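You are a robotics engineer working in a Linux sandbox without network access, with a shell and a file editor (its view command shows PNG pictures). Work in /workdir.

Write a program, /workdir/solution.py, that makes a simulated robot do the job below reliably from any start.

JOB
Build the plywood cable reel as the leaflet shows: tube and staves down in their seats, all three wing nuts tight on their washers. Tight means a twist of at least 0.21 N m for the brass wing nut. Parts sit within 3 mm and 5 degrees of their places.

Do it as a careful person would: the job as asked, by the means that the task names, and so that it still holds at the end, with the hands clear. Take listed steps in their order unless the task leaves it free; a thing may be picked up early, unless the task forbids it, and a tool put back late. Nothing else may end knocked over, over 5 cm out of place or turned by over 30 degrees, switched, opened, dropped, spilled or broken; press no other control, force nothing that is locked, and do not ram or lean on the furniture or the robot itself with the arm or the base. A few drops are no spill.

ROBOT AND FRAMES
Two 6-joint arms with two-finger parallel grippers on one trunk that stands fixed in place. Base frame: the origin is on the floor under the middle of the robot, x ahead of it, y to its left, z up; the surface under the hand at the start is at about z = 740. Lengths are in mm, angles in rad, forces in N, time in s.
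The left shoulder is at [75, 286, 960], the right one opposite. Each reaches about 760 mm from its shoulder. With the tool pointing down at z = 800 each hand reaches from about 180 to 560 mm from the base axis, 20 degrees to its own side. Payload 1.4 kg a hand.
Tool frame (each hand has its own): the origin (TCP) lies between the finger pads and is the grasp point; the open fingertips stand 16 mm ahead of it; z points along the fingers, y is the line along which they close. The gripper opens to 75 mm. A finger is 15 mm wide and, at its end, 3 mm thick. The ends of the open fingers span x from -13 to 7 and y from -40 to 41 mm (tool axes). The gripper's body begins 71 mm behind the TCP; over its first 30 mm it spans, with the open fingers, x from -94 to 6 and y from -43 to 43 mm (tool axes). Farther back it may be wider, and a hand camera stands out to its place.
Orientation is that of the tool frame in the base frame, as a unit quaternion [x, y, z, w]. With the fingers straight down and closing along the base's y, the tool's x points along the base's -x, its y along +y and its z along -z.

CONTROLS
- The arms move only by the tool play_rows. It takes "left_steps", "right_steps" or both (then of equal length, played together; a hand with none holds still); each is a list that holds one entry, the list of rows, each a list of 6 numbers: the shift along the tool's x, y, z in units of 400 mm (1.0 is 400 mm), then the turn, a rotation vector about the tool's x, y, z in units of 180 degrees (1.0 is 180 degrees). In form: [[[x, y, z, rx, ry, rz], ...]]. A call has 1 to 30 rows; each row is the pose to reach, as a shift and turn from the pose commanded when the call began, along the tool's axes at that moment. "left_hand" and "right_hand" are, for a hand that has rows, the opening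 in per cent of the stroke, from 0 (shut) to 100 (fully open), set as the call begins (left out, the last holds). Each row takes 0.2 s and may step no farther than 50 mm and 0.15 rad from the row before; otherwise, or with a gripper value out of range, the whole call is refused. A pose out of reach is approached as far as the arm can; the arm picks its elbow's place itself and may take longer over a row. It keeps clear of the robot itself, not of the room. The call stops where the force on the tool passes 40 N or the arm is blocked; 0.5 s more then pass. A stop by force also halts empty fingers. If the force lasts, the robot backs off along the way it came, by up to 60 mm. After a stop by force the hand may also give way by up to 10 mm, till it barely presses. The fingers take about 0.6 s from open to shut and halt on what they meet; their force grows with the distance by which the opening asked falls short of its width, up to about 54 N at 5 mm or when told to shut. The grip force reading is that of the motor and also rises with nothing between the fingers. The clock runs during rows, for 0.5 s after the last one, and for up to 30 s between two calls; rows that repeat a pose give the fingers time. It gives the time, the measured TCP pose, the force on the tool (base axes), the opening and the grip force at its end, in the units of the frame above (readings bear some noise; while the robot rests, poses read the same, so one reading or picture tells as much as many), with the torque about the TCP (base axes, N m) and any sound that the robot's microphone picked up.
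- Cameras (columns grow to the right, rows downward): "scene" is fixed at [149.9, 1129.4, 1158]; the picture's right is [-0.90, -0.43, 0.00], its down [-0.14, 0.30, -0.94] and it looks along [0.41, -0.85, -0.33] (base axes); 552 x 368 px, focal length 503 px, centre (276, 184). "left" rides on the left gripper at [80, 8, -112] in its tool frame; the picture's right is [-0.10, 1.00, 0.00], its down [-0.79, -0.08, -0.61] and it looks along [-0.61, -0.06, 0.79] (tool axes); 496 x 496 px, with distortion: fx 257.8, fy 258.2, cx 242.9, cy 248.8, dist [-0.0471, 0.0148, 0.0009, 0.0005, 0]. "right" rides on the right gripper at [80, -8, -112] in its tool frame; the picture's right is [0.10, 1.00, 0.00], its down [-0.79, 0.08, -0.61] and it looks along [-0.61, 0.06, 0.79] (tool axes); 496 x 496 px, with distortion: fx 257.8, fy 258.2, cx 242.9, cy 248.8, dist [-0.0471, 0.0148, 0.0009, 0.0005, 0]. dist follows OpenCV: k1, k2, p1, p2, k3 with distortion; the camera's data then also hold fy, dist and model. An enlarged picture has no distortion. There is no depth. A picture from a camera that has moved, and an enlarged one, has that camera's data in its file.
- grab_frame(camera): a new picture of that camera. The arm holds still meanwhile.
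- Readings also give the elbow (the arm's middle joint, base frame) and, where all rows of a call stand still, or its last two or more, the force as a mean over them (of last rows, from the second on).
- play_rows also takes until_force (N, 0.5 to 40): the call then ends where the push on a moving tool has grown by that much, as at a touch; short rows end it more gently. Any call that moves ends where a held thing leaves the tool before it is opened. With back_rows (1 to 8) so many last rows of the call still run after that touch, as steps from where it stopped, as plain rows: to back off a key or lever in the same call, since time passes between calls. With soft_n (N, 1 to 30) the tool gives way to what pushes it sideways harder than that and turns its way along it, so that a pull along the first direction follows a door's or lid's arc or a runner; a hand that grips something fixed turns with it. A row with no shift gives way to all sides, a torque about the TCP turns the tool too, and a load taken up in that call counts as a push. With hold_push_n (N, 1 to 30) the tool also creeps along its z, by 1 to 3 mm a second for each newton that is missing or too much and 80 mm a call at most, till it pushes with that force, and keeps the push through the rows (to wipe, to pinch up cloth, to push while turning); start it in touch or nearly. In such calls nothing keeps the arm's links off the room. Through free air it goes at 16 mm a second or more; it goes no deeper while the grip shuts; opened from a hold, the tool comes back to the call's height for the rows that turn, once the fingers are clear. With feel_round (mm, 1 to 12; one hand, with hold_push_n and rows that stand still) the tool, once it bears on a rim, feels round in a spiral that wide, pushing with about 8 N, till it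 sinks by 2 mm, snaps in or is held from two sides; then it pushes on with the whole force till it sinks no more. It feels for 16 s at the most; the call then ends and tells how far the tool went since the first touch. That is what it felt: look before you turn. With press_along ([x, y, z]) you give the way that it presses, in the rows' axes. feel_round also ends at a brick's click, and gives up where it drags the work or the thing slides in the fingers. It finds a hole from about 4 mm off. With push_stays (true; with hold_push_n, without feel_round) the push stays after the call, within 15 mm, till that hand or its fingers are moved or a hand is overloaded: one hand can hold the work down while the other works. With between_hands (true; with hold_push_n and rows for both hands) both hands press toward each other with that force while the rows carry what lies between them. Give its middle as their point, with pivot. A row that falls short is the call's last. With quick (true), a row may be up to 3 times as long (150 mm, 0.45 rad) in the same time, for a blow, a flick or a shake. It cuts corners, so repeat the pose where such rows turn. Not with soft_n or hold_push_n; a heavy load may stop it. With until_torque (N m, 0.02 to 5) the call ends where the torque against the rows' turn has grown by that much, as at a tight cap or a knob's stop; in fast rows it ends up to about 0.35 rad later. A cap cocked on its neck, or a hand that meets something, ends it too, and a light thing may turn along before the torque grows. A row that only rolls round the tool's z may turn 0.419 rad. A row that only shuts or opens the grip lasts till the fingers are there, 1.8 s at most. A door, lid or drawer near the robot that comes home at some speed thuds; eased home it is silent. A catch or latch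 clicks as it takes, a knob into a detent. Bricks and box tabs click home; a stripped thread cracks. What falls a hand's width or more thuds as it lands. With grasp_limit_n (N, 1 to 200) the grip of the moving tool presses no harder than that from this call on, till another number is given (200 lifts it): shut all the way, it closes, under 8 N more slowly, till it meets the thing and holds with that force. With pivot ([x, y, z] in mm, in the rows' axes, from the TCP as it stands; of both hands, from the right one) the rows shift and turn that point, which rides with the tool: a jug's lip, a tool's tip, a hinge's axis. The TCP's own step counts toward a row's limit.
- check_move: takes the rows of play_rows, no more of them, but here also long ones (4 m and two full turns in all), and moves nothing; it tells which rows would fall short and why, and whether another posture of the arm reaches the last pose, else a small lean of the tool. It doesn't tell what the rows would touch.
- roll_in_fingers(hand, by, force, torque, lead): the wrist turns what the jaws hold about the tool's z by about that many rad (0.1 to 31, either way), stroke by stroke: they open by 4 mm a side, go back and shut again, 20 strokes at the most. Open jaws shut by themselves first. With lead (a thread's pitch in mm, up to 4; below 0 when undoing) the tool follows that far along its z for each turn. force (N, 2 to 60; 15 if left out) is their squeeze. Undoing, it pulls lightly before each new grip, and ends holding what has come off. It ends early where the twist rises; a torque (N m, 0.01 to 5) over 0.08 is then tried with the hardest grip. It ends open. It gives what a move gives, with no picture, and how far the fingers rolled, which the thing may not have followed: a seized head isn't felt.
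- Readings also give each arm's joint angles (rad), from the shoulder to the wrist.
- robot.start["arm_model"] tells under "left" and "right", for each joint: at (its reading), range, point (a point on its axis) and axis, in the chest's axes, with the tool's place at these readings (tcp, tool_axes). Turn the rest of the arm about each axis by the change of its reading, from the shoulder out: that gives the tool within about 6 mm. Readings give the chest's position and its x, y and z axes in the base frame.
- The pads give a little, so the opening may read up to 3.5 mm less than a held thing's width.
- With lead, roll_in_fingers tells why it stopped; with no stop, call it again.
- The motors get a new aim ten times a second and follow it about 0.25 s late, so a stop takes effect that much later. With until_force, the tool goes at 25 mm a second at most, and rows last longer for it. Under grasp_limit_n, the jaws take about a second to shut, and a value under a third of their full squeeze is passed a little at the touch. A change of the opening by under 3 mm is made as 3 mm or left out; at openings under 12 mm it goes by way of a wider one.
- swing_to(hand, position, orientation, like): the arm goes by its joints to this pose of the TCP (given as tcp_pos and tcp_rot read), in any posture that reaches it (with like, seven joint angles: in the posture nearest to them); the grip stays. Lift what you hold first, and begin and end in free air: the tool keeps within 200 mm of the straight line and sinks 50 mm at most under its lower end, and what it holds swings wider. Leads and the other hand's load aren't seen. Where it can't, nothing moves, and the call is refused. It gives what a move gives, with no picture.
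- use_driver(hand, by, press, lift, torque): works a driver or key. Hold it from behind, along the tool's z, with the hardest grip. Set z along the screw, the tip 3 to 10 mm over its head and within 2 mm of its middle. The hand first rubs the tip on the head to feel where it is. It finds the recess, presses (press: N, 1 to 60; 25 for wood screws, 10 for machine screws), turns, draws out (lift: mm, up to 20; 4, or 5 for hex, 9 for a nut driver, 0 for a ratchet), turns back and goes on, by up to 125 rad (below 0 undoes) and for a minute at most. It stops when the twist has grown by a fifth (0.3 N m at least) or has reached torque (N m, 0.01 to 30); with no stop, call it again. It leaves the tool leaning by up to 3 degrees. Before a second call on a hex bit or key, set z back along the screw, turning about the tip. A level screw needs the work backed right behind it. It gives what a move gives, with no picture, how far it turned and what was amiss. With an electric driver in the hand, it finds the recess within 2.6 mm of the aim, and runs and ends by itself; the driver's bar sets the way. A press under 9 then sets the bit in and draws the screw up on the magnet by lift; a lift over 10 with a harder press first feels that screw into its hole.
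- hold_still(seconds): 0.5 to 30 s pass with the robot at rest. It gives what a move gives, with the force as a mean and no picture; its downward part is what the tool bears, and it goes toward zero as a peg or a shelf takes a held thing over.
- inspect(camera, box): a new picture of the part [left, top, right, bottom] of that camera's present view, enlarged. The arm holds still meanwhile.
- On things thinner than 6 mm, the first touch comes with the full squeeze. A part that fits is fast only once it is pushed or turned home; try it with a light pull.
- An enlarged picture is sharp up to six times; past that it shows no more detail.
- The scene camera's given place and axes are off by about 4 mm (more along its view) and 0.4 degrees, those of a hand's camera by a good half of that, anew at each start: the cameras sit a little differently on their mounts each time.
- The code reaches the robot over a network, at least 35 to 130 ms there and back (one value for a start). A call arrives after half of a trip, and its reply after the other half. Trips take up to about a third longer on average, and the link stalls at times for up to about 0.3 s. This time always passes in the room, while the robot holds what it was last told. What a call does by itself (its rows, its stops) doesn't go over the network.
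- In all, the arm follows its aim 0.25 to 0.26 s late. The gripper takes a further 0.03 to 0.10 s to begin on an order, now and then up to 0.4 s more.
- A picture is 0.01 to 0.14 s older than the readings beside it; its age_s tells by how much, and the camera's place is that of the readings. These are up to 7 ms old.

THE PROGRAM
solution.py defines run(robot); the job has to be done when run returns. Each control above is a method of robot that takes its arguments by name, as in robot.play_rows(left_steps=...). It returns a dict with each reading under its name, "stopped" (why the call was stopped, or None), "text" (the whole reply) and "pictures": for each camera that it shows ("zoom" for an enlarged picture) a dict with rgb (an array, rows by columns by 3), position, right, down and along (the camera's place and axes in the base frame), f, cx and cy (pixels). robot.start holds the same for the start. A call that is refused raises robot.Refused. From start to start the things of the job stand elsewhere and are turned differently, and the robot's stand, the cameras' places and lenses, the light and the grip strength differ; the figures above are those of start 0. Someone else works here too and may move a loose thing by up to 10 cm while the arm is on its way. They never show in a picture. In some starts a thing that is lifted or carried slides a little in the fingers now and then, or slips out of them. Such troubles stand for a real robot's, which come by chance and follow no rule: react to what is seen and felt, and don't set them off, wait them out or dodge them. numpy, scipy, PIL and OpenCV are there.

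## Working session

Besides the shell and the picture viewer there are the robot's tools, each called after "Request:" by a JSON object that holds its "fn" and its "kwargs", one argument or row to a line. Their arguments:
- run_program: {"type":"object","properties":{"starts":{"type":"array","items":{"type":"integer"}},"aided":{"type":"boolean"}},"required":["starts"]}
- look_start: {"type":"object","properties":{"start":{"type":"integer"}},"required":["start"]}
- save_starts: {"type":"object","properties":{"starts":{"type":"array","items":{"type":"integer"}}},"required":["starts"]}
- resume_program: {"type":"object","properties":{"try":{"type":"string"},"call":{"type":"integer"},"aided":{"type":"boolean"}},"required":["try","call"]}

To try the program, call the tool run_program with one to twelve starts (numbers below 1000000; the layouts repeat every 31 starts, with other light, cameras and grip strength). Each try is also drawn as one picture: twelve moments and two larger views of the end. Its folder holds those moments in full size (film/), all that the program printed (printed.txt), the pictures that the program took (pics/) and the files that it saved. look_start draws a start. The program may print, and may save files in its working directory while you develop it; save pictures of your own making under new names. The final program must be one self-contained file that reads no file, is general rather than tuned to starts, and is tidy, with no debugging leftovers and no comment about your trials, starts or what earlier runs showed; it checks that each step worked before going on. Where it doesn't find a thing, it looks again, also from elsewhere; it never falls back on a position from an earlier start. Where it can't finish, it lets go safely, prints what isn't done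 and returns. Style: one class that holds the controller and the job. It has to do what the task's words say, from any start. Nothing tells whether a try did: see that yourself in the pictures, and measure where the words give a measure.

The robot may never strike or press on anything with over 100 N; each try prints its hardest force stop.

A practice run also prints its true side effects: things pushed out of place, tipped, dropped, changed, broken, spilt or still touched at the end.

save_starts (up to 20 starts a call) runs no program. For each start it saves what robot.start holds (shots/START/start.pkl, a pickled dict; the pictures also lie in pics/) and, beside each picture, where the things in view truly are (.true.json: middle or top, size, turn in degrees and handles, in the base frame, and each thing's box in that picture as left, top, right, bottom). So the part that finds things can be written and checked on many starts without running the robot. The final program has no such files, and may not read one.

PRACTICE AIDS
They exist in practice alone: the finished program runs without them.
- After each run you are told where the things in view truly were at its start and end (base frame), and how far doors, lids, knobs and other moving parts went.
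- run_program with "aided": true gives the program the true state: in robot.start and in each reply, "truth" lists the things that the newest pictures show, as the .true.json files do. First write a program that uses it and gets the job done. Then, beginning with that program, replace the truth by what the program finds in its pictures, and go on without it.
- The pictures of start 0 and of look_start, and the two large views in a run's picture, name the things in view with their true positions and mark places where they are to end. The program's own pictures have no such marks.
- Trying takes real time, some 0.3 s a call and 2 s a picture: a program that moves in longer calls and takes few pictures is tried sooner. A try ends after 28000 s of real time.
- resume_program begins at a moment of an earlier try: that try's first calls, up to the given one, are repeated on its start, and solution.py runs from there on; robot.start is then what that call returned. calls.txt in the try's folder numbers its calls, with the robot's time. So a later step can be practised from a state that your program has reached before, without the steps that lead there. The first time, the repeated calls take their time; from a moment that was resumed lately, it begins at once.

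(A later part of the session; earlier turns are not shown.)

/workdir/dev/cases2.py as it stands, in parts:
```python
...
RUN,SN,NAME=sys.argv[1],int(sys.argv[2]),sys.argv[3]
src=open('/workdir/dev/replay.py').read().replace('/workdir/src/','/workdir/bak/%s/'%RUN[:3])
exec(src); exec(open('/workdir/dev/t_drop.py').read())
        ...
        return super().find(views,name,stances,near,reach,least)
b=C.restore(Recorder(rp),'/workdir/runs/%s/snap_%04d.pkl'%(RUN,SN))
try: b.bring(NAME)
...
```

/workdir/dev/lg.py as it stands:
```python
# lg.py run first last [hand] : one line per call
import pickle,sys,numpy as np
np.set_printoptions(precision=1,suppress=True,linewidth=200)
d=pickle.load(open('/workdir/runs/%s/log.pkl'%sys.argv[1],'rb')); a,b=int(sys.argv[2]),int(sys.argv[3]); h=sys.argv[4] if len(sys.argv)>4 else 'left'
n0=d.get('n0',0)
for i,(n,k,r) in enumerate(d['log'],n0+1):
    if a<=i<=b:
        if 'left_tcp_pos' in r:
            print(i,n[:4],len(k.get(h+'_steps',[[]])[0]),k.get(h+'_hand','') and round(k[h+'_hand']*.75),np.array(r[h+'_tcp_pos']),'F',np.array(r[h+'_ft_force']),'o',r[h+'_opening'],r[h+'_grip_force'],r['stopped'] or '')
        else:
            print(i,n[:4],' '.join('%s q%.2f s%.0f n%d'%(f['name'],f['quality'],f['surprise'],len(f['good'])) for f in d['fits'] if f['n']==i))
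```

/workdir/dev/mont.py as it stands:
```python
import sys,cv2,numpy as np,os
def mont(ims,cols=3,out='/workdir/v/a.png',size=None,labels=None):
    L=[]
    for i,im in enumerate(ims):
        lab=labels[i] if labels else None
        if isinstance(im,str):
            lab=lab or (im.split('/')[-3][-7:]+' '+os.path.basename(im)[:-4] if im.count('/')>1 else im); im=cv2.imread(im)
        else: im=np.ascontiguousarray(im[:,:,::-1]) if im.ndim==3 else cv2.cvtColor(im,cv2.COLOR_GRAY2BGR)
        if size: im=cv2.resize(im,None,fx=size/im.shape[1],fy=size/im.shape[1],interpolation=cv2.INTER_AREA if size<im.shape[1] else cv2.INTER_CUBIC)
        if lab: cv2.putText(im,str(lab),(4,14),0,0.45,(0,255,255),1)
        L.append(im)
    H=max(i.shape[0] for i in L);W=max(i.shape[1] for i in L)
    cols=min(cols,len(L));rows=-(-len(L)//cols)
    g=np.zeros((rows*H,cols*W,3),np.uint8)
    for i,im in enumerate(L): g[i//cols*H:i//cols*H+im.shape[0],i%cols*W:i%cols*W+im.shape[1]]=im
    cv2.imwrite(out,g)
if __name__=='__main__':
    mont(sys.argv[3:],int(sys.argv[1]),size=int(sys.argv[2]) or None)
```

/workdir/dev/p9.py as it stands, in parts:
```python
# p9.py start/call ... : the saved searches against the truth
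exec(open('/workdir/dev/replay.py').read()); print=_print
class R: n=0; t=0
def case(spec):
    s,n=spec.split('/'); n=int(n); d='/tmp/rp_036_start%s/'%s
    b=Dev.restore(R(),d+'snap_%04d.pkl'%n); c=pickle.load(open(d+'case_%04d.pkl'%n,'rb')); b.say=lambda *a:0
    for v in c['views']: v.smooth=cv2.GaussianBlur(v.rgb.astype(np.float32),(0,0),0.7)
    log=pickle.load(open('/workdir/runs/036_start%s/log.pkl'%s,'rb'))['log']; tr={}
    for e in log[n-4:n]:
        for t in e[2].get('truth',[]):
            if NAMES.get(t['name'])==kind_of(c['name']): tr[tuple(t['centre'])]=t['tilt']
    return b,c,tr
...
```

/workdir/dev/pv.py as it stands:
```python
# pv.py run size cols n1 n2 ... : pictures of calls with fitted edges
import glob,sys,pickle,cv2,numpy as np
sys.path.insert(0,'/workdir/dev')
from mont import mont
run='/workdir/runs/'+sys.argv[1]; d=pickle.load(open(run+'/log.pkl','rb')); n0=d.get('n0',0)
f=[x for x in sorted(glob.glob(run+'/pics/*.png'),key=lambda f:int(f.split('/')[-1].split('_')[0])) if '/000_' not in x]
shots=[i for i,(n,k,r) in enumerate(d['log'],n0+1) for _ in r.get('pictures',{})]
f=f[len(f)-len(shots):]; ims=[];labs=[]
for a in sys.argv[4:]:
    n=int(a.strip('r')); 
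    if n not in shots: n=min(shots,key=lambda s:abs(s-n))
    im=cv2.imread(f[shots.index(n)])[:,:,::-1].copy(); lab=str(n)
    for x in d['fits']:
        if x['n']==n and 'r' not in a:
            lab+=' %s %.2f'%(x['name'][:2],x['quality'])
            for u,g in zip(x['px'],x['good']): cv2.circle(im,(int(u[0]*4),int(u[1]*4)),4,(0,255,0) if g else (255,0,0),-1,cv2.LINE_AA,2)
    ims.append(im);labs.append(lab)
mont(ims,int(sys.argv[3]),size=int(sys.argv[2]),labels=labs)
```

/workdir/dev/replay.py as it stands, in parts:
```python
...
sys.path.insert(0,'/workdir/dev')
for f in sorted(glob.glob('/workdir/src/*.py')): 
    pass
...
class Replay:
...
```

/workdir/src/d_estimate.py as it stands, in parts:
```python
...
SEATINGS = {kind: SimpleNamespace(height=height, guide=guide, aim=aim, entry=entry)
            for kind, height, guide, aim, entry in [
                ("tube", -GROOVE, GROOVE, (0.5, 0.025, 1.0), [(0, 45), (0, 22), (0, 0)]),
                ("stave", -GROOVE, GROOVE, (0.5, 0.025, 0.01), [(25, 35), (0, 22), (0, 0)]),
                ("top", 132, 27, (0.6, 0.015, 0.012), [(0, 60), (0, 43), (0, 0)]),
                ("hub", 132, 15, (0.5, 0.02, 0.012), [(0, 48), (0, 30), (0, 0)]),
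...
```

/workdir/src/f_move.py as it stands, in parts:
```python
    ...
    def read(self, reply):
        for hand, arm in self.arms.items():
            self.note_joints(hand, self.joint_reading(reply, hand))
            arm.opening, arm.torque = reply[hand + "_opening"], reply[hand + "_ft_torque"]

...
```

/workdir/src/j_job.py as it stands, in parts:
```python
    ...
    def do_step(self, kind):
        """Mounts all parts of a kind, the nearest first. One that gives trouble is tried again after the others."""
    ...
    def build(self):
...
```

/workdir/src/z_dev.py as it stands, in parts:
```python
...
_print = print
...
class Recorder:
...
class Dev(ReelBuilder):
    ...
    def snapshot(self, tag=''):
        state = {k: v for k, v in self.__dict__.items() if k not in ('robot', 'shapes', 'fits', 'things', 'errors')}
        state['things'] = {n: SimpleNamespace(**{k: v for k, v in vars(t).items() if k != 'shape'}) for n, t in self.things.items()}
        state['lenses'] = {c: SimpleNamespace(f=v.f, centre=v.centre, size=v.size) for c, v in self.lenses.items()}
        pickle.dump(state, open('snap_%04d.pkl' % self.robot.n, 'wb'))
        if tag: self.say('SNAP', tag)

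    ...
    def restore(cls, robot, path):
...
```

```bash
cd /workdir; grep -v "twist\|stroke" runs/037_start62/steps.txt | cut -c1-150
```

```text
[21 18s] survey 
[21 18s] plan nut 2 l3/8
!!    STOP 29 stopped in row 6 (left hand): the held thing left the tool; the commanded pose is now the measured one
!! the move was cut short: stopped in row 6 (left hand): the held thing left the tool; the commanded pose is now the measured one
[30 46s] RECOVER
[36 52s] find nut 2 0.86 [321. 148. 748.] 113
[36 52s] plan nut 2 l2/9
[44 64s] plan nut 2 l226/5
[50 75s] END nut 2 
[60 96s] stationed [431. 221. 747.]
[60 96s] plan tube l6/12
[67 110s] plan tube l528/12
[83 132s] tube lowered 5.74
[84 133s] tube pressed 0.1
[88 137s] tube seated True [-0.11  0.54  0.24  0.12  0.12 -0.  ] 0.29
[88 137s] END tube done
[88 137s] plan stave 1 l144/6
[96 151s] plan stave 1 l172/5
[105 162s] stave 1 touched 0.98
[105 162s] stave 1 lowered 1.42
[116 173s] stave 1 lowered 6.25
[117 174s] stave 1 pressed -0.7
[121 178s] stave 1 seated True [-0.19 -0.44 -0.87 -0.05 -0.11 -0.26] -0.72
[121 178s] END stave 1 done
[121 178s] plan stave 0 r110/14 l12/2
[133 198s] plan stave 0 r172/14 l12/2
[144 218s] plan stave 0 l12/2
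[152 234s] plan stave 0 l172/2
[162 245s] stave 0 lowered 7.12
[163 246s] stave 0 pressed -2.2
[167 250s] stave 0 seated True [-0.42 -0.37 -0.74 -0.1   0.11 -0.26] -0.71
[167 250s] END stave 0 done
[167 250s] plan stave 2 r86/15 l132/2
[179 271s] plan stave 2 r172/15 l132/3
[190 289s] plan stave 2 l132/2
[199 305s] plan stave 2 l172/3
[210 318s] stave 2 lowered 5.29
[211 320s] stave 2 pressed -0.25
[215 324s] stave 2 seated True [-0.1  -0.6  -0.57 -0.05  0.02  0.39] -0.53
[215 324s] END stave 2 done
[215 324s] plan top l111/2
[227 345s] plan top l120/2
[237 356s] top lowered 9.47
[238 358s] top pressed 5.96
[242 362s] top seated True [ 0.12  0.74 -0.21 -0.1   0.04  0.16] 0.03
[242 362s] END top done
[242 362s] plan hub r6/18 l165/4
[253 383s] hub regrasp [-2.97  0.28 18.98]
[261 394s] hub regrasp [-4.27  0.23 19.85]
[272 407s] plan hub r216/16 l173/4
[283 425s] plan hub l173/4
[293 444s] plan hub l216/1
[304 455s] hub lowered 8.88
[305 456s] hub pressed -1.24
[309 460s] hub seated True [-0.06 -0.19 -0.9  -0.08 -0.03 -0.16] -0.81
[309 460s] END hub done
[309 460s] plan washer 1 l4/15
[318 475s] plan washer 1 l288/5
[333 490s] washer 1 lowered 5.75
[334 491s] washer 1 pressed 6.95
[338 495s] washer 1 seated True [-0.22 -0.06 -0.42 -0.02 -0.05 -0.  ] -0.41
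[338 495s] END washer 1 done
[338 495s] plan washer 0 l4/16
[347 510s] plan washer 0 l288/6
[357 520s] washer 0 lowered 5.8
[358 521s] washer 0 pressed 7.11
[362 525s] washer 0 seated True [-0.07  0.01 -0.22  0.02 -0.02 -0.  ] -0.22
[362 525s] END washer 0 done
[362 525s] plan washer 2 l3/16
[371 540s] plan washer 2 l288/6
[381 550s] washer 2 lowered 5.24
[382 551s] washer 2 pressed 7.34
[386 555s] washer 2 seated True [-0.11 -0.33 -0.21  0.08  0.03 -0.  ] -0.19
[386 555s] END washer 2 done
[386 555s] plan nut 2 l24/47 r2/21 l1/5
!!    STOP 391 stopped in row 1 (left hand): the force on the tool passed its limit at 40 N (the readings are from after the stop); the commanded pose
!! the move was cut short: stopped in row 1 (left hand): the force on the tool passed its limit at 40 N (the readings are from after the stop); the co
[392 568s] RECOVER
[394 572s] plan nut 2 l21/48 l2/22 l1/5
[396 575s] plan nut 2 l3/44 l2/21 l1/5
[405 591s] plan nut 2 l226/17 l1/5
!!    STOP 406 stopped in row 30 (left hand): the held thing left the tool; the commanded pose is now the measured one
!! the move was cut short: stopped in row 30 (left hand): the held thing left the tool; the commanded pose is now the measured one
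[407 602s] RECOVER
[413 608s] find nut 2 0.46 [450. 147. 888.] 113
[417 622s] find nut 2 0.44 [445. 152. 892.] 109
[437 649s] find nut 2 0.45 [447. 151. 891.] 110
!! the nut 2 is nowhere to be seen
[437 649s] RECOVER
[444 668s] find nut 2 0.49 [449. 147. 890.] 113
[448 681s] find nut 2 0.47 [447. 147. 890.] 113
[468 709s] find nut 2 0.46 [449. 147. 890.] 114
!! the nut 2 is nowhere to be seen
[468 709s] RECOVER
[475 728s] find nut 2 0.43 [447. 149. 891.] 110
[479 741s] find nut 2 0.5 [445. 150. 892.] 110
[499 768s] find nut 2 0.47 [448. 148. 890.] 109
!! the nut 2 is nowhere to be seen
[499 768s] RECOVER
[499 768s] END nut 2 
!! the nut 2 could not be brought to its place
[499 768s] plan nut 0 l2/24 l1/5
[509 800s] plan nut 0 l226/18 l1/5
[515 816s] plan nut 0 l1/5
[525 834s] plan nut 0 l226/2
[535 848s] nut 0 lowered 3.51
[537 854s] nut 0 started -3.72
[540 866s] nut 0 started -3.4
!! the nut 0 doesn't look right in the fingers
!! a pose is out of reach
[550 877s] RECOVER
!! no way to move the nut 0
[551 880s] RECOVER
[556 898s] plan nut 0 l1/21
[558 901s] plan nut 0 l1/21
[566 914s] plan nut 0 l226/18
[573 926s] nut 0 lowered 4.75
[575 932s] nut 0 started -5.82
[662 1083s] END nut 0 done
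[662 1083s] plan nut 1 r5/34 r2/21 l1/5
[671 1100s] plan nut 1 r226/31 r2/21 l1/5
[677 1113s] plan nut 1 r2/21 l1/5
[688 1133s] plan nut 1 r226/18 l1/5
[695 1149s] plan nut 1 l1/5
[704 1169s] plan nut 1 l226/2
[716 1184s] nut 1 lowered 5.29
[718 1190s] nut 1 started -5.82
[794 1325s] END nut 1 done
[800 1331s] find nut 2 0.55 [454. 143. 883.] 116
[804 1343s] find nut 2 0.48 [449. 148. 889.] 108
[824 1370s] find nut 2 0.47 [447. 150. 890.] 107
!! the nut 2 is nowhere to be seen
[824 1370s] RECOVER
[831 1389s] find nut 2 0.45 [449. 147. 888.] 114
[835 1402s] find nut 2 0.45 [451. 146. 888.] 116
[855 1429s] find nut 2 0.63 [404. 169. 901.] 2
!! no way to move the nut 2
[855 1429s] RECOVER
[862 1451s] find nut 2 0.52 [447. 149. 891.] 109
[866 1465s] find nut 2 0.48 [444. 150. 893.] 108
[886 1492s] find nut 2 0.87 [403. 170. 901.] 2
!! no way to move the nut 2
[886 1492s] RECOVER
[886 1492s] END nut 2 
!! the nut 2 could not be brought to its place
[886 1492s] RECOVER
[887 1503s] RECOVER
!! not done: nut 2
```

View /workdir/runs/037_start62/film.png

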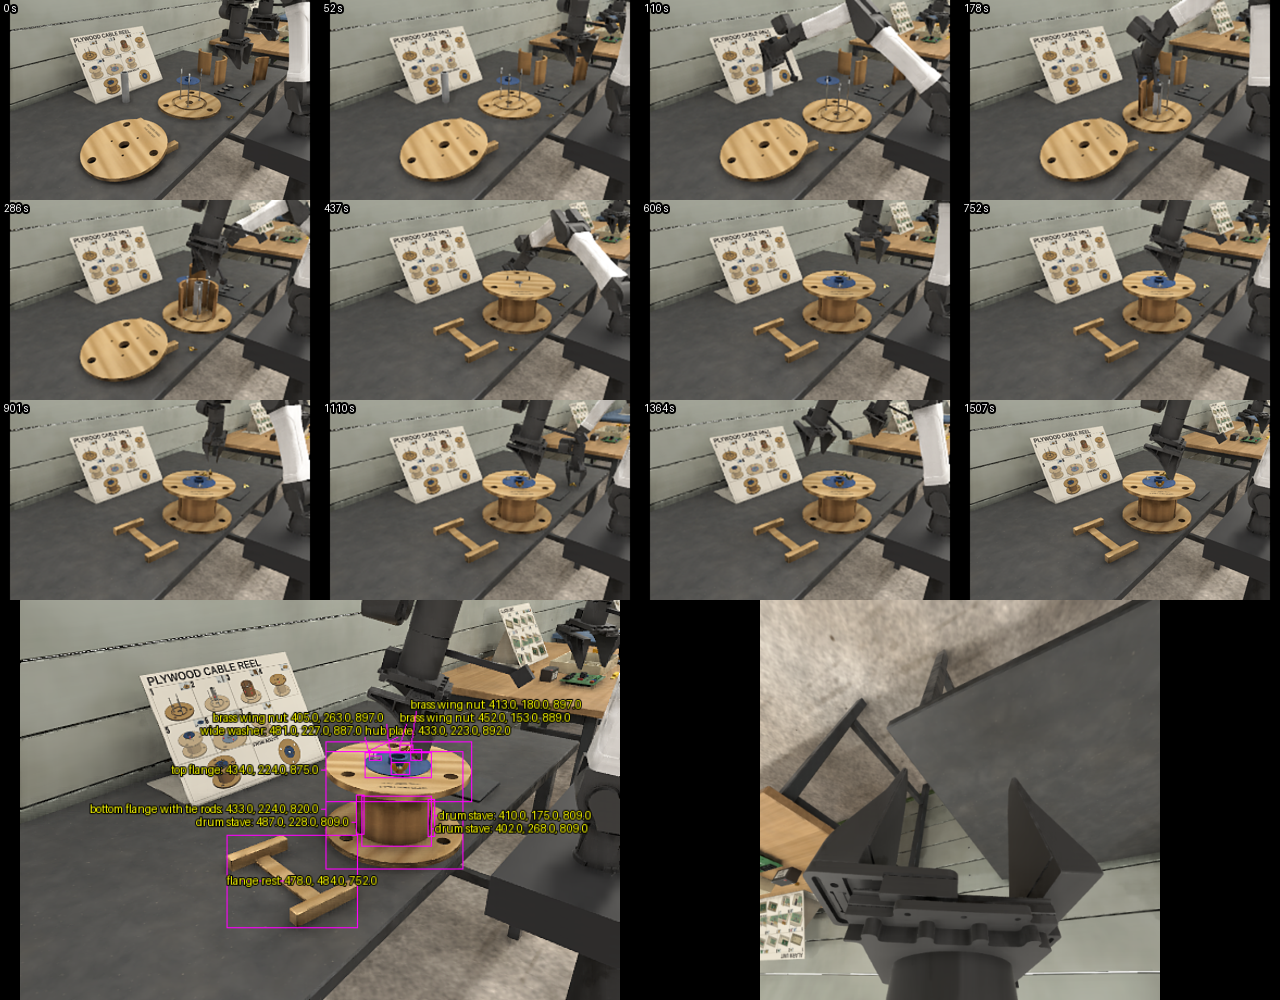

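```bash
cd /workdir; python3 dev/lg.py 037_start62 386 437 | cut -c1-170 | head -60; python3 dev/pv.py 037_start62 496 3 409r 410r 412r 413r 416r 417r
```

```text
386 insp hub q0.86 s1 n42 rod 2 q0.65 s4 n65 washer 2 q0.98 s3 n45
387 play 12 50 [319.9 425.6 808.4] F [ 0.1 -0.4  3.1] o 49.8 0.1 
388 insp nut 2 q0.88 s5 n104
389 play 9  [326.2 429.4 762.4] F [0.  0.4 2.9] o 49.8 0.1 
390 play 5  [322.5 427.7 755.4] F [-4.6 -3.2  8. ] o 49.8 0.2 
391 play 1 0.0 [324.3 428.7 757.8] F [0.  0.3 2.5] o 10.6 7.1 stopped in row 1 (left hand): the force on the tool passed its limit at 40 N (the readings are from after th
392 swin 0  [324.4 428.9 757.9] F [-1.5 -0.3 -0.7] o 14.1 0.0 
393 play 1 50 [324.6 428.9 758.1] F [-1.9 -0.4 -2.3] o 50.2 0.1 
394 play 9  [317.1 426.3 808. ] F [ 0.3 -1.4 -3.6] o 50.2 0.1 
395 play 6 50 [318.2 429.2 807.9] F [-2.  -4.1  2. ] o 50.2 0.0 
396 insp nut 2 q0.90 s8 n105
397 play 13 47 [329.  424.7 807.4] F [-1.4  0.9  2.6] o 47.1 0.0 
398 insp nut 2 q0.71 s2 n106
399 play 9  [335.7 421.7 762.2] F [-0.8  0.6  2.8] o 47.1 0.0 
400 play 2  [334.6 421.  762.5] F [-0.8  0.  -0.4] o 47.1 0.1 
401 play 5  [329.7 419.6 755.2] F [-3.6 -2.2  6.7] o 46.7 0.0 
402 insp nut 2 q0.64 s2 n109
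403 play 1 0.0 [332.3 420.4 755.3] F [-3.2 -0.3  6. ] o 31.5 25.9 
404 play 10  [332.4 422.3 806.4] F [ 0.  -1.4 -3.1] o 31.5 26.7 
405 insp nut 2 q0.79 s7 n82
406 play 30  [400.1 109.6 936.6] F [-1.1 -0.9 -0.2] o 0.4 0.0 stopped in row 30 (left hand): the held thing left the tool; the commanded pose is now the measured one
407 swin 0  [400.2 109.8 936.7] F [-0.2 -0.1 -0.7] o 0.4 0.0 
408 play 18 75 [332.4 217.6 990. ] F [ 0.6 -0.9 -2.2] o 74.9 0.1 
409 grab 
410 insp 
411 play 7 75 [276.4 122.4 985.9] F [ 2.1 -0.4  3.1] o 74.9 0.0 
412 grab 
413 insp 
414 play 10  [ 299.8  375.2 1000.6] F [5.4 0.2 2.6] o 74.9 0.0 
415 play 0  [ 299.5  375.2 1000.7] F [4.2 0.9 3.6] o 74.9 0.0 
416 grab 
417 insp 
418 play 0  [ 299.2  375.2 1000.4] F [3.6 1.2 1.8] o 74.9 0.0 
419 play 13 75 [ 277.2   94.8 1000.8] F [-5.7  4.6 -3. ] o 74.9 0.2 
420 grab 
421 grab 
422 play 8 75 [ 407.9   63.  1020.2] F [-6.9  4.5 -4.9] o 74.9 0.1 
423 grab 
424 grab 
425 play 6 75 [ 398.   214.1 1018.6] F [ 6.9 -1.9  2.7] o 74.9 0.1 
426 grab 
427 grab 
428 play 6 75 [ 490.   302.3 1008.9] F [-8.5 -1.3 -3.5] o 74.9 0.0 
429 grab 
430 grab 
431 play 11 75 [ 376.9  472.4 1020.2] F [6.1 3.1 2.9] o 74.9 0.0 
432 grab 
433 grab 
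434 play 9 75 [ 317.9  326.4 1000. ] F [5.7 1.9 2.5] o 74.9 0.0 
435 grab 
436 grab 
437 grab 
```

View /workdir/v/a.png

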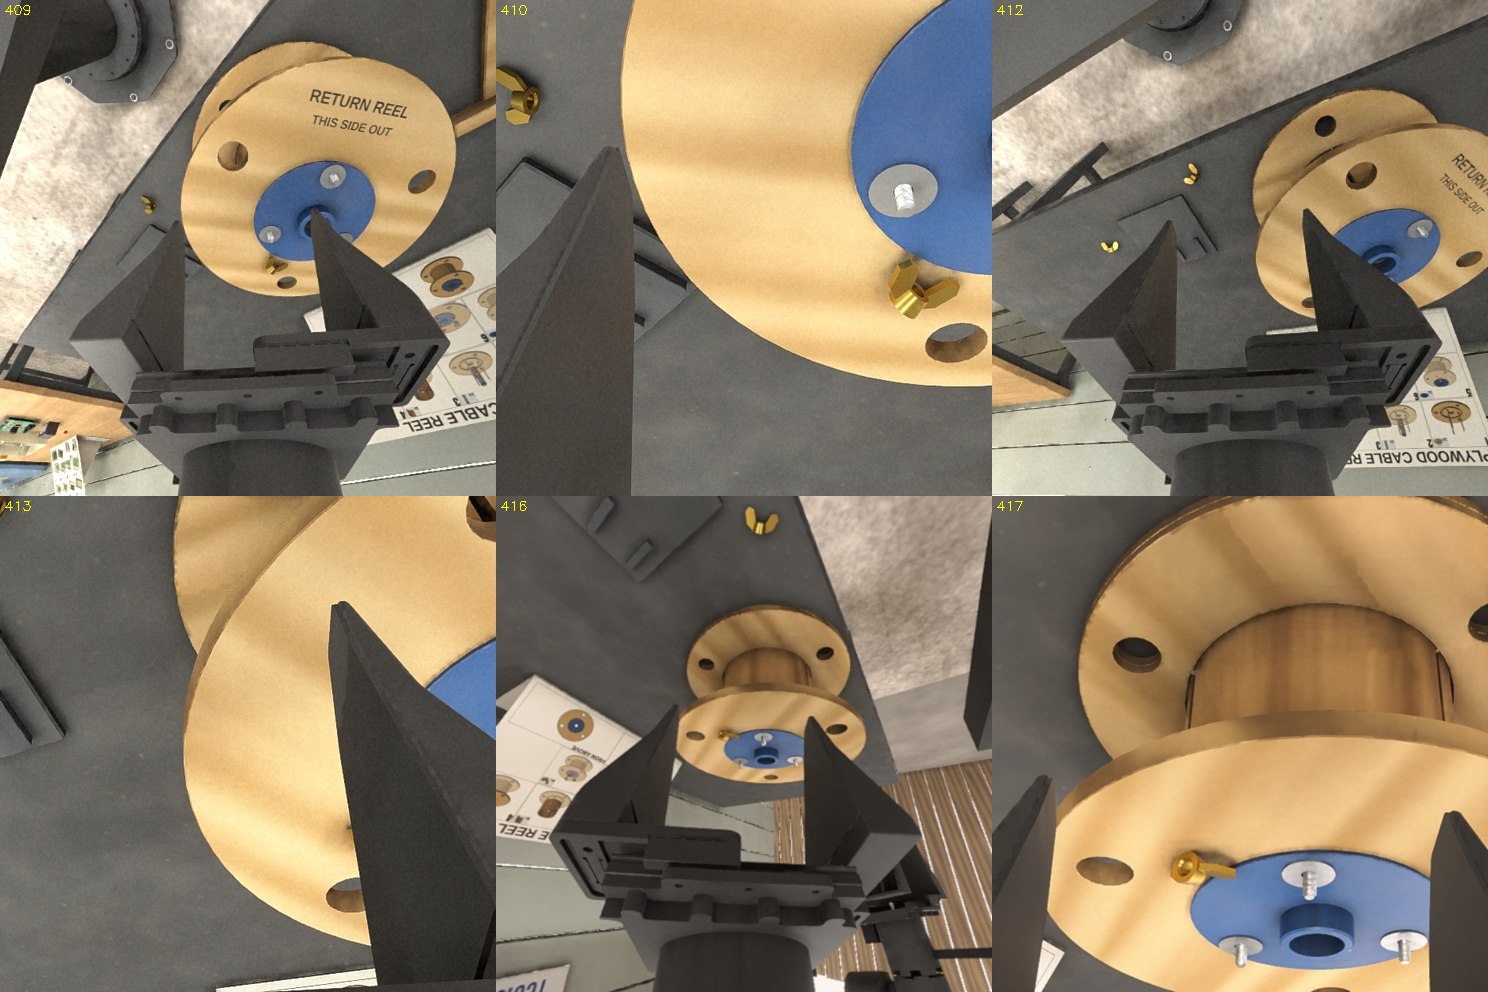

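```bash
cd /workdir; for s in 64 66 68; do echo == $s; grep -v "twist\|stroke" runs/037_start$s/steps.txt | grep -B3 -A5 '!!' | cut -c1-190; done
```

```text
== 64
[597 907s] plan nut 2 l226/3
[607 917s] nut 2 lowered 5.44
[609 922s] nut 2 started -5.51
!!    STOP 686 stopped in row 4 (left hand): the held thing left the tool; the commanded pose is now the measured one
[698 1070s] END nut 2 done
[698 1070s] RECOVER
[699 1073s] RECOVER
!! the reel is built and its nuts are tight
== 66
[219 317s] top seated True [-0.59  0.92 -0.21 -0.09 -0.15 -0.02] 0.2
[219 317s] END top done
[219 317s] plan hub l150/5
!!    STOP 227 stopped in row 11 (left hand): the held thing left the tool; the commanded pose is now the measured one
!! the move was cut short: stopped in row 11 (left hand): the held thing left the tool; the commanded pose is now the measured one
[228 332s] RECOVER
[233 344s] find hub 0.9 [590. -39. 740.] 0
[233 344s] plan hub l166/4
[243 362s] plan hub l216/2
[257 376s] hub lowered 10.05
--
[335 474s] END washer 0 done
[335 474s] plan nut 0 r2/23 l1/5
[350 502s] plan nut 0 r226/17 l1/5
!! the nut 0 doesn't look right in the fingers
[358 521s] plan nut 0 l1/5
[367 541s] plan nut 0 l226/1
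[374 552s] nut 0 lowered 4.74
[376 558s] nut 0 started -5.68
[471 712s] END nut 0 done
[471 712s] plan nut 1 r2/21 l1/5
[482 733s] plan nut 1 r226/17 l1/5
!! the nut 1 doesn't look right in the fingers
[489 750s] plan nut 1 l1/5
[499 770s] plan nut 1 l226/1
[509 783s] nut 1 lowered 2.39
[511 789s] nut 1 started -5.22
[599 934s] END nut 1 done
--
[745 1189s] END nut 2 done
[745 1189s] RECOVER
[746 1192s] RECOVER
!! the reel is built and its nuts are tight
== 68
[259 356s] washer 0 seated True [ 0.29 -0.41 -0.06  0.04  0.1  -0.  ] -0.04
[259 356s] END washer 0 done
[259 356s] plan nut 1 l4/43 r2/21 l1/5
!!    TEXT 263 left hand out of reach, approached as far as the arm can: row 1 (row 1: the arm would meet the robot's body; short by 4.0 mm and 0.0 rad)
!! the nut 1 is not where it was
[265 368s] RECOVER
[274 382s] find nut 1 0.7 [ 223. -123.  747.] 113
[274 382s] plan nut 1 l23/47 r2/21 l1/5
!!    STOP 283 stopped in row 7 (left hand): the held thing left the tool; the commanded pose is now the measured one
!! the move was cut short: stopped in row 7 (left hand): the held thing left the tool; the commanded pose is now the measured one
[284 410s] RECOVER
[291 422s] find nut 1 0.74 [ 225. -111.  748.] 113
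[291 422s] plan nut 1 r4/40 r2/20 l1/5
[301 443s] nut 1 regrasp [-2.32  1.09 17.33]
!! the nut 1 is not where it was
[309 452s] RECOVER
[317 462s] find nut 1 0.57 [ 225. -110.  747.] 113
[321 473s] find nut 1 0.6 [ 224. -110.  749.] 114
[341 498s] find nut 1 0.59 [ 226. -110.  744.] 113
[341 498s] plan nut 1 r4/44 r2/20 l1/5
!!    TEXT 351 right hand out of reach, approached as far as the arm can: row 4 (row 4: the arm would meet the robot's body; short by 4.0 mm and 0.017 rad)
[356 537s] plan nut 1 r226/30 r2/20 l1/5
[367 555s] plan nut 1 r2/20 l1/5
[379 576s] plan nut 1 r226/17 l1/5
[386 591s] plan nut 1 l1/4
[398 613s] plan nut 1 l226/1
--
[755 1218s] END nut 0 done
[755 1218s] RECOVER
[756 1221s] RECOVER
!! the reel is built and its nuts are tight
```

```bash
cd /workdir; python3 dev/lg.py 037_start62 22 36 | cut -c1-140; echo; python3 dev/lg.py 037_start66 219 229 | cut -c1-140; echo; python3 dev/lg.py 037_start68 259 285 | cut -c1-140; echo; python3 dev/lg.py 037_start64 678 698 | cut -c1-140; grep -A14 "nut 2 started" runs/037_start64/steps.txt | head -0; tail -32 runs/037_start64/steps.txt | cut -c1-100
```

```text
22 play 0  [316.7 325.5 999.8] F [3.8 0.2 1.6] o 74.9 0.1 
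23 play 12 47 [319.7 154.8 806.2] F [0.7 0.4 2.7] o 47.1 0.0 
24 insp nut 2 q0.95 s1 n113
25 play 9  [326.5 149.4 761.1] F [0.4 1.2 2.5] o 47.1 0.1 
26 play 5  [323.8 151.3 755.5] F [-2.5  2.2  8.6] o 46.7 0.1 
27 insp nut 2 q0.79 s3 n117
28 play 1 0.0 [322.6 150.8 755.2] F [-3.4  2.1  6.7] o 31.9 26.3 
29 play 9  [323.5 152.  789.3] F [-0.6  0.5 -0.5] o 0.4 0.1 stopped in row 6 (left hand): the held thing left the tool; the commanded pose i
30 swin 0  [323.4 151.6 789.4] F [-0.9  0.  -0.2] o 0.0 0.1 
31 play 9 75 [289.4 227.2 987.4] F [-0.8 -0.6 -3.9] o 74.9 0.0 
32 grab nut 2 q0.82 s1 n108
33 insp nut 2 q0.84 s0 n112
34 play 7 75 [243.4 145.9 987.7] F [-3.7  3.9 -2.8] o 74.9 0.1 
35 grab nut 2 q0.78 s0 n106
36 insp nut 2 q0.86 s0 n108

219 insp rod 0 q0.70 s0 n70 rod 1 q0.68 s0 n76 rod 2 q0.61 s0 n67 top q0.89 s0 n160
220 play 16 50 [587.3 -37.6 804.3] F [-1.  -1.3  2.5] o 49.6 0.1 
221 insp hub q0.93 s4 n197
222 play 8  [607.6 -50.1 771.3] F [-11.2   7.    2.9] o 49.6 0.1 
223 play 2  [607.1 -50.6 772.2] F [ 3.  -2.3  0. ] o 49.6 0.0 
224 play 5  [604.7 -48.9 762.2] F [-3.   1.7  4.1] o 49.6 0.1 
225 insp hub q0.92 s3 n167
226 play 1 0.0 [605.6 -48.6 762. ] F [-7.8  4.5  4.8] o 35.4 57.3 
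227 play 11  [589.  -35.3 812.9] F [-0.4 -0.1 -0.2] o 0.0 30.4 stopped in row 11 (left hand): the held thing left the tool; the commanded po
228 swin 0  [589.1 -35.5 813.4] F [-0.9  0.5 -1. ] o 0.0 30.7 
229 play 22  [ 265.6  440.9 1001.1] F [4.8 2.8 2.1] o 0.0 30.8 

259 insp hub q0.83 s1 n46 rod 0 q0.77 s0 n60 washer 0 q1.00 s1 n44
260 play 16 47 [ 210.4 -131.1  811.8] F [-3.2 10.2  0.7] o 46.6 0.0 
261 insp nut 1 q0.93 s2 n94
262 play 9  [ 212.9 -130.8  764.4] F [-0.5 -1.5  2.3] o 46.6 0.1 
263 play 4  [ 213.  -131.   764.3] F [-0.2 -1.6  1.4] o 46.6 0.1 
264 swin 0  [ 212.7 -130.6  764.9] F [-3.6  6.2 -0.9] o 46.6 0.0 
265 insp nut 1 q0.10 s8 n95
266 play 1 47 [ 213.1 -131.   765.3] F [ 0.9 -2.4 -0.3] o 46.6 0.0 
267 play 9  [ 213.8 -129.8  810.3] F [-0.7 -0.4 -3.3] o 46.6 0.0 
268 play 19  [ 300.3  373.9 1001.1] F [ 5.1 -0.2  2.4] o 46.6 0.0 
269 play 0  [ 300.   374.  1000.9] F [ 4.6 -0.1  2.9] o 46.6 0.0 
270 grab nut 1 q0.83 s1 n109
271 insp nut 1 q0.93 s0 n107
272 play 0  [ 299.9  374.  1000.8] F [ 4.4 -0.3  2.2] o 46.6 0.0 
273 grab nut 1 q0.77 s0 n108
274 insp nut 1 q0.85 s1 n108
275 play 0  [ 299.   374.2 1000.5] F [4.7 0.6 2.8] o 46.6 0.0 
276 play 26 50 [ 236.  -108.4  808.2] F [-0.3  0.4  3.1] o 49.6 0.1 
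277 insp nut 1 q0.86 s1 n96
278 play 9  [ 223.7 -125.6  767.8] F [0.9 0.9 2.7] o 49.6 0.1 
279 play 2  [ 223.6 -127.   768.9] F [-1.2  1.3 -0.6] o 49.6 0.1 
280 play 2  [ 223.1 -126.3  768.6] F [-0.9  0.3 -0.7] o 49.6 0.1 
281 play 5  [ 222.  -123.6  761.5] F [-1.6  1.9  5.3] o 49.5 0.1 
282 play 1 0.0 [ 222.4 -126.1  764.3] F [-2.1  2.7  5.7] o 7.6 35.4 
283 play 9  [ 233.1 -110.   801.6] F [-0.8  0.1 -0.7] o 0.8 0.0 stopped in row 7 (left hand): the held thing left the tool; the commanded po
284 swin 0  [ 232.9 -110.2  801.6] F [-0.8  2.2 -0.6] o 0.8 0.0 
285 play 27  [ 298.3  373.8 1001.3] F [4.6 1.4 2.4] o 0.8 0.0 

678 play 7  [482.7 235.9 908.4] F [ 6.  -1.2  3.1] o 11.6 26.1 
679 play 7  [482.7 238.4 907.2] F [-7.7  0.8  2.4] o 11.6 26.3 
680 play 7  [483.9 241.1 906.7] F [-8.9 -0.4  2.1] o 10.8 28.5 
681 play 1 41 [483.7 241.2 903.8] F [-4.5 -0.1 -1.7] o 40.8 0.1 
682 play 10  [485.8 233.5 908.7] F [-8.6  2.  -2. ] o 40.8 0.1 
683 insp top q0.97 s0 n33 hub q0.90 s1 n58 washer 1 q1.00 s0 n35 nut 2 q0.93 s2 n115
684 play 3  [486.2 232.1 909.5] F [-7.6  2.6 -1.5] o 40.8 0.0 
685 play 1 0.0 [486.5 231.  909.7] F [-2.8  1.1  2.2] o 10.8 29.4 
686 play 7  [484.7 229.2 912.1] F [-1.9  0.8 -0.2] o 5.1 30.5 stopped in row 4 (left hand): the held thing left the tool; the commanded pose
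687 swin 0  [485.  229.5 912.3] F [ 5.5 -1.3  2.2] o 5.1 30.3 
688 play 1 41 [485.  229.2 911.9] F [ 5.5 -1.9  0. ] o 41.1 0.0 
689 play 3  [484.5 232.2 909.9] F [-9.   1.9 -1.8] o 41.1 0.1 
690 insp top q0.90 s0 n30 hub q0.90 s2 n59 washer 1 q1.00 s1 n35 nut 2 q0.96 s0 n117
691 play 2  [486.1 233.5 910.8] F [ 2.9 -1.2  1.1] o 41.1 0.0 
692 play 2  [485.  233.6 907.8] F [ 1.5 -0.2 -0.1] o 41.1 0.0 
693 play 1 0.0 [485.8 233.6 907.9] F [ 4.4 -1.1  0.7] o 11.6 25.6 
694 play 7  [482.3 233.7 907.8] F [ 8.  -2.4  4.5] o 10.9 28.4 
695 play 7  [480.9 236.4 907.9] F [ 8.1 -3.3  4.3] o 11.1 28.5 
696 play 1 41 [480.5 236.4 907.8] F [ 3.1 -0.9  0.1] o 41.0 0.1 
697 play 9  [479.3 236.3 960.1] F [ 0.4 -0.6 -2.7] o 41.0 0.1 
698 insp top q1.00 s4 n16 hub q0.89 s2 n71 washer 1 q0.95 s5 n40 nut 2 q0.84 s3 n118
[597 907s] plan nut 2 l226/3
[607 917s] nut 2 lowered 5.44
[609 922s] nut 2 started -5.51
[616 933s] nut 2 stroke -5.3 2.84 11.4
[622 943s] nut 2 stroke -5.73 3.14 11.3
[629 953s] nut 2 stroke -6.19 3.16 11.3
[634 964s] nut 2 stroke -6.69 3.19 10.9
[640 974s] nut 2 stroke -7.17 3.24 10.9
[645 984s] nut 2 stroke -7.65 3.39 11.2
[651 994s] nut 2 stroke -8.18 3.19 11.1
[656 1003s] nut 2 stroke -8.66 3.2 11.1
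[662 1014s] nut 2 stroke -9.17 3.38 10.8
[668 1023s] nut 2 twist 0.02 11.6
[669 1025s] nut 2 twist 0.03 11.6
[670 1028s] nut 2 twist 0.0 11.4
[671 1030s] nut 2 twist 0.07 11.4
[672 1031s] nut 2 twist 0.05 11.4
[672 1031s] nut 2 stroke -9.68 3.52 11.4
[677 1039s] nut 2 twist 0.04 11.6
[678 1041s] nut 2 twist 0.04 11.6
[679 1043s] nut 2 twist 0.02 11.6
[680 1046s] nut 2 twist 0.01 10.8
[680 1046s] nut 2 stroke -10.2 3.14 10.8
!!    STOP 686 stopped in row 4 (left hand): the held thing left the tool; the commanded pose is now
[687 1056s] nut 2 stroke -10.68 0.37 5.1
[694 1064s] nut 2 twist 0.09 10.9
[695 1066s] nut 2 twist 0.42 11.1
[695 1066s] nut 2 stroke -10.65 1.56 11.1
[698 1070s] END nut 2 done
[698 1070s] RECOVER
[699 1073s] RECOVER
!! the reel is built and its nuts are tight
```

```bash
cd /workdir; cat > dev/cases3.py <<'EOF'
# cases3.py run : replays a whole plain run with its frozen code and pickles state + views at every search
import sys
RUN=sys.argv[1]
src=open('/workdir/dev/replay.py').read().replace('/workdir/src/','/workdir/bak/%s/'%RUN[:3])
exec(src)
os.makedirs('/tmp/rp_'+RUN,exist_ok=True); os.chdir('/tmp/rp_'+RUN)
rp=Replay('/workdir/runs/'+RUN)
def light(v): return SimpleNamespace(**{**vars(v),'chamfer':None,'colours':None,'smooth':None})
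class C(Dev):
    def dump(self): pass
    def find(self,views,name,stances,near=None,reach=np.inf,least=0.55):
        if self.robot.n>25:
            self.snapshot()
            pickle.dump(dict(views=[light(v) for v in views],name=name,near=near,reach=reach,least=least),open('case_%04d.pkl'%self.robot.n,'wb'))
        return super().find(views,name,stances,near,reach,least)
    def shoot(self,*a):
        v=super().shoot(*a)
        if self.robot.n in WANT:
            self.snapshot(); pickle.dump(dict(views=[light(v)]),open('case_%04d.pkl'%self.robot.n,'wb'))
        return v
WANT=[int(a) for a in sys.argv[3:]]
if int(sys.argv[2]):
    SN=int(sys.argv[2]); rp.i=SN; rp.k=sum(len(e[2].get('pictures',{})) for e in rp.log[:SN])
    b=C.restore(Recorder(rp),'/workdir/runs/%s/snap_%04d.pkl'%(RUN,SN))
    try:
        for kind in SEATINGS: b.do_step(kind)
    except Trouble as t: _print(t)
else: C(Recorder(rp)).build()
EOF
(timeout 900 python3 dev/cases3.py 037_start68 259 265 $(seq 300 309) > /tmp/c2.txt 2>&1 &); (timeout 1500 python3 dev/cases3.py 037_start62 0 388 396 398 402 $(seq 533 550) > /tmp/c1.txt 2>&1 &) ; python3 dev/lg.py 037_start62 525 575 | cut -c1-170; python3 dev/lg.py 037_start68 292 310 | cut -c1-150;  python3 dev/pv.py 037_start68 496 3 261 265 265r 300 308 308r
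```

```text
525 insp nut 0 q0.94 s4 n104
526 play 26  [403.6 259.6 948. ] F [ 7.  -1.6  1.6] o 12.2 30.1 
527 insp nut 0 q0.94 s0 n103
528 insp top q0.93 s1 n80 hub q0.95 s3 n142 washer 0 q0.96 s1 n47 washer 1 q0.94 s0 n50 washer 2 q0.98 s1 n49 rod 0 q0.65 s1 n66 rod 1 q0.81 s3 n64 rod 2 q0.64 s1 n66 nut
529 play 6  [404.8 258.6 923.9] F [ 5.8 -1.4  1.2] o 12.2 29.3 
530 insp hub q1.00 s1 n18 rod 0 q0.86 s3 n43 nut 0 q0.91 s0 n102
531 insp top q0.85 s0 n138 hub q0.74 s2 n91 rod 0 q0.79 s0 n58 rod 1 q0.79 s1 n57 rod 2 q0.82 s0 n57
532 play 2  [404.5 259.  923.8] F [-1.6 -0.7 -1.5] o 12.2 29.5 
533 insp hub q1.00 s2 n18 rod 0 q0.73 s2 n48 nut 0 q0.92 s0 n102
534 insp top q0.84 s0 n137 hub q0.74 s2 n91 rod 0 q0.79 s0 n58 rod 1 q0.81 s1 n57 rod 2 q0.81 s0 n57
535 play 5  [403.1 259.1 911.7] F [-3.8  0.5  1.5] o 11.8 26.3 
536 play 26  [408.5 265.5 911.4] F [-7.7 -1.1  1.6] o 10.6 28.5 
537 insp hub q0.93 s4 n42 nut 0 q0.42 s11 n66
538 play 26  [402.9 256.5 911.9] F [-6.3  0.2  3. ] o 10.6 28.9 
539 play 26  [408.1 265.3 911.5] F [-6.1 -0.5  2.1] o 10.6 28.5 
540 insp hub q0.95 s2 n44 nut 0 q0.30 s7 n55
541 play 26  [402.3 256.4 912.2] F [-6.2  1.3  3.6] o 10.6 27.9 
542 play 4  [403.6 256.9 921.3] F [ 2.8 -0.3 -1.9] o 10.6 27.9 
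543 insp hub q1.00 s2 n18 rod 0 q0.86 s3 n14 nut 0 q0.46 s8 n46
544 insp nut 0 q0.49 s6 n63
545 insp nut 0 q0.46 s1 n63
546 insp top q0.78 s0 n146 hub q0.74 s3 n90 rod 0 q0.76 s0 n58 rod 1 q0.81 s0 n57 rod 2 q0.79 s0 n57
547 play 2  [404.  258.9 921.2] F [-1.9 -0.3 -1.3] o 10.6 28.4 
548 play 2  [404.  258.5 921.6] F [ 0.8  0.4 -0.7] o 10.6 28.2 
549 insp hub q1.00 s1 n18 rod 0 q0.65 s2 n34 nut 0 q0.77 s11 n13
550 insp top q0.79 s0 n143 hub q0.72 s2 n85 rod 0 q0.71 s0 n58 rod 1 q0.77 s0 n57 rod 2 q0.82 s0 n57 nut 0 q0.10 s14 n68
551 play 6  [405.6 258.6 949. ] F [-1.3 -0.1 -2.9] o 10.6 27.9 
552 play 25  [440.2 122.5 949. ] F [-8.8  4.7 -3.1] o 10.6 27.8 
553 play 9  [440.4 122.9 906.4] F [ 8.  -3.   0.3] o 10.6 28.6 
554 play 5  [440.3 123.1 902. ] F [-7.4  4.1  3.3] o 10.6 28.2 
555 play 1 32 [440.4 123.2 900. ] F [0.  0.7 1.4] o 31.5 0.1 
556 play 10  [438.6 130.1 951.9] F [ 0.6 -0.5 -3.7] o 31.5 0.0 
557 play 2 32 [434.4 131.3 950.6] F [ 8.5 -2.6  2.6] o 31.5 0.1 
558 insp nut 0 q0.94 s4 n127
559 play 6 32 [436.3 129.4 950.4] F [ 7.2 -1.3  1.9] o 31.5 0.1 
560 insp nut 0 q0.86 s0 n127
561 play 9  [440.3 121.6 906.4] F [0.2 0.7 2.6] o 31.5 0.0 
562 play 5  [440.1 122.1 899.6] F [-6.3  2.2  2.6] o 31.5 0.0 
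563 insp nut 0 q0.93 s2 n127
564 play 1 0.0 [441.  122.  899.6] F [-3.4  1.9  3.6] o 12.2 28.0 
565 play 10  [435.6 127.2 951.2] F [ 0.3 -1.7 -3.9] o 12.2 27.9 
566 insp nut 0 q0.91 s1 n103
567 play 23  [402.3 258.  946.4] F [ 7.  -1.9  1.2] o 12.2 28.2 
568 insp nut 0 q0.92 s0 n103
569 insp top q0.94 s1 n79 hub q0.94 s3 n145 washer 0 q0.98 s0 n51 washer 1 q0.98 s0 n50 washer 2 q0.98 s0 n49 rod 0 q0.77 s0 n66 rod 1 q0.88 s2 n64 rod 2 q0.67 s1 n66 nut
570 play 6  [404.1 259.5 922.7] F [ 6.8 -2.   0.5] o 12.2 27.8 
571 insp hub q0.95 s0 n19 rod 0 q0.83 s2 n41 nut 0 q0.93 s0 n103
572 insp top q0.81 s0 n141 hub q0.79 s2 n89 rod 0 q0.83 s0 n58 rod 1 q0.77 s0 n57 rod 2 q0.77 s0 n57
573 play 5  [403.3 259.5 910.5] F [-3.9  0.7  0.1] o 12.2 27.1 
574 play 26  [408.3 263.9 909.7] F [-6.4 -0.8  3.1] o 12.2 26.6 
575 insp hub q0.93 s3 n43 nut 0 q1.00 s1 n101
292 play 0  [ 296.8  374.6 1000.3] F [2.7 0.9 1.7] o 0.8 0.2 
293 insp nut 1 q0.95 s3 n100
294 play 0  [ 296.6  374.6 1000.2] F [3.8 1.9 2.2] o 0.8 0.0 
295 play 0  [ 296.6  374.6 1000.2] F [ 3.6 -0.2  0.9] o 0.8 0.0 
296 play 0  [ 296.5  374.6 1000.1] F [2.8 0.8 1.9] o 0.8 0.1 
297 play 0  [ 296.4  374.7 1000.1] F [ 3.5 -0.6  1.6] o 0.8 0.0 
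298 play 0  [ 296.4  374.7 1000.1] F [2.9 0.6 1.2] o 0.8 0.1 
299 play 0  [ 296.3  374.7 1000.1] F [4.  0.7 1.2] o 0.8 0.1 
300 play 0  [296.1 374.6 999.9] F [2.6 0.8 0.4] o 0.8 0.1 
301 insp nut 1 q0.56 s7 n102
302 play 0  [296.  374.6 999.9] F [3.8 0.4 1.5] o 0.8 0.1 
303 play 0  [296.  374.6 999.9] F [3.  0.8 1.3] o 0.8 0.1 
304 play 0  [295.9 374.6 999.8] F [3.3 0.6 0.5] o 0.8 0.0 
305 play 0  [295.9 374.6 999.8] F [2.9 0.6 1.4] o 0.8 0.0 
306 play 0  [295.8 374.7 999.8] F [ 3.6 -0.4  1.7] o 0.8 0.2 
307 play 0  [295.8 374.7 999.8] F [ 3.3 -0.2  1.5] o 0.8 0.0 
308 play 0  [295.7 374.7 999.8] F [4.2 0.9 0.9] o 0.8 0.0 
309 insp nut 1 q0.14 s0 n102
310 play 0  [295.6 374.7 999.7] F [ 2.8 -0.1  1.3] o 0.8 0.1 
```

View /workdir/v/a.png

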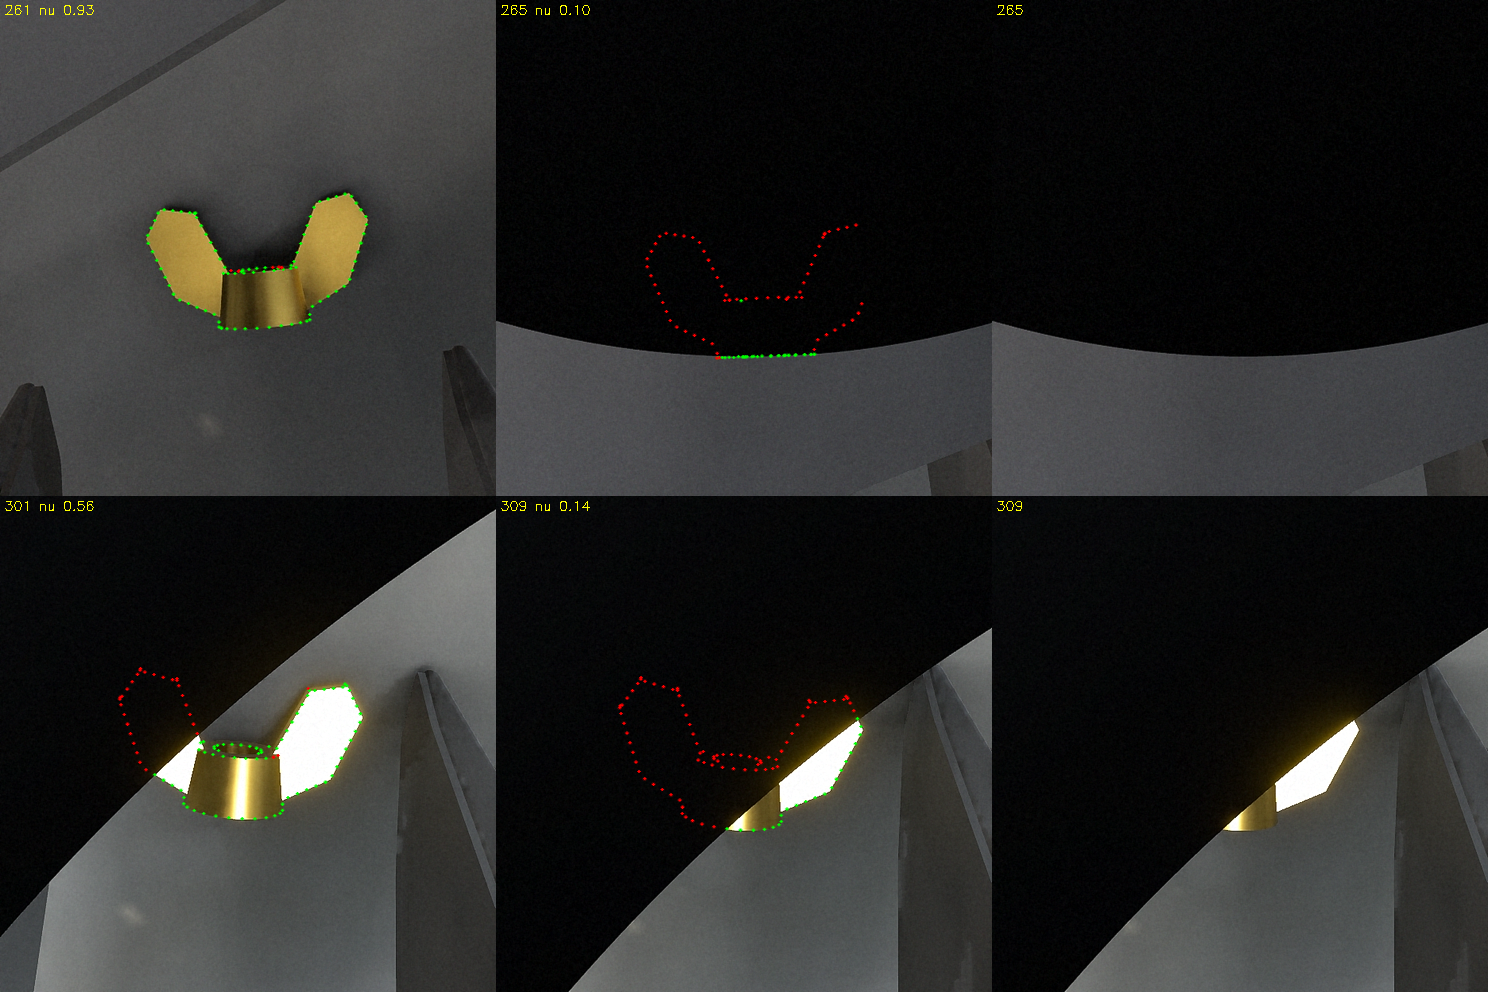

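```bash
cd /workdir; python3 dev/pv.py 037_start62 496 3 533 537 540 543 549 575
```

```text
(no output)
```

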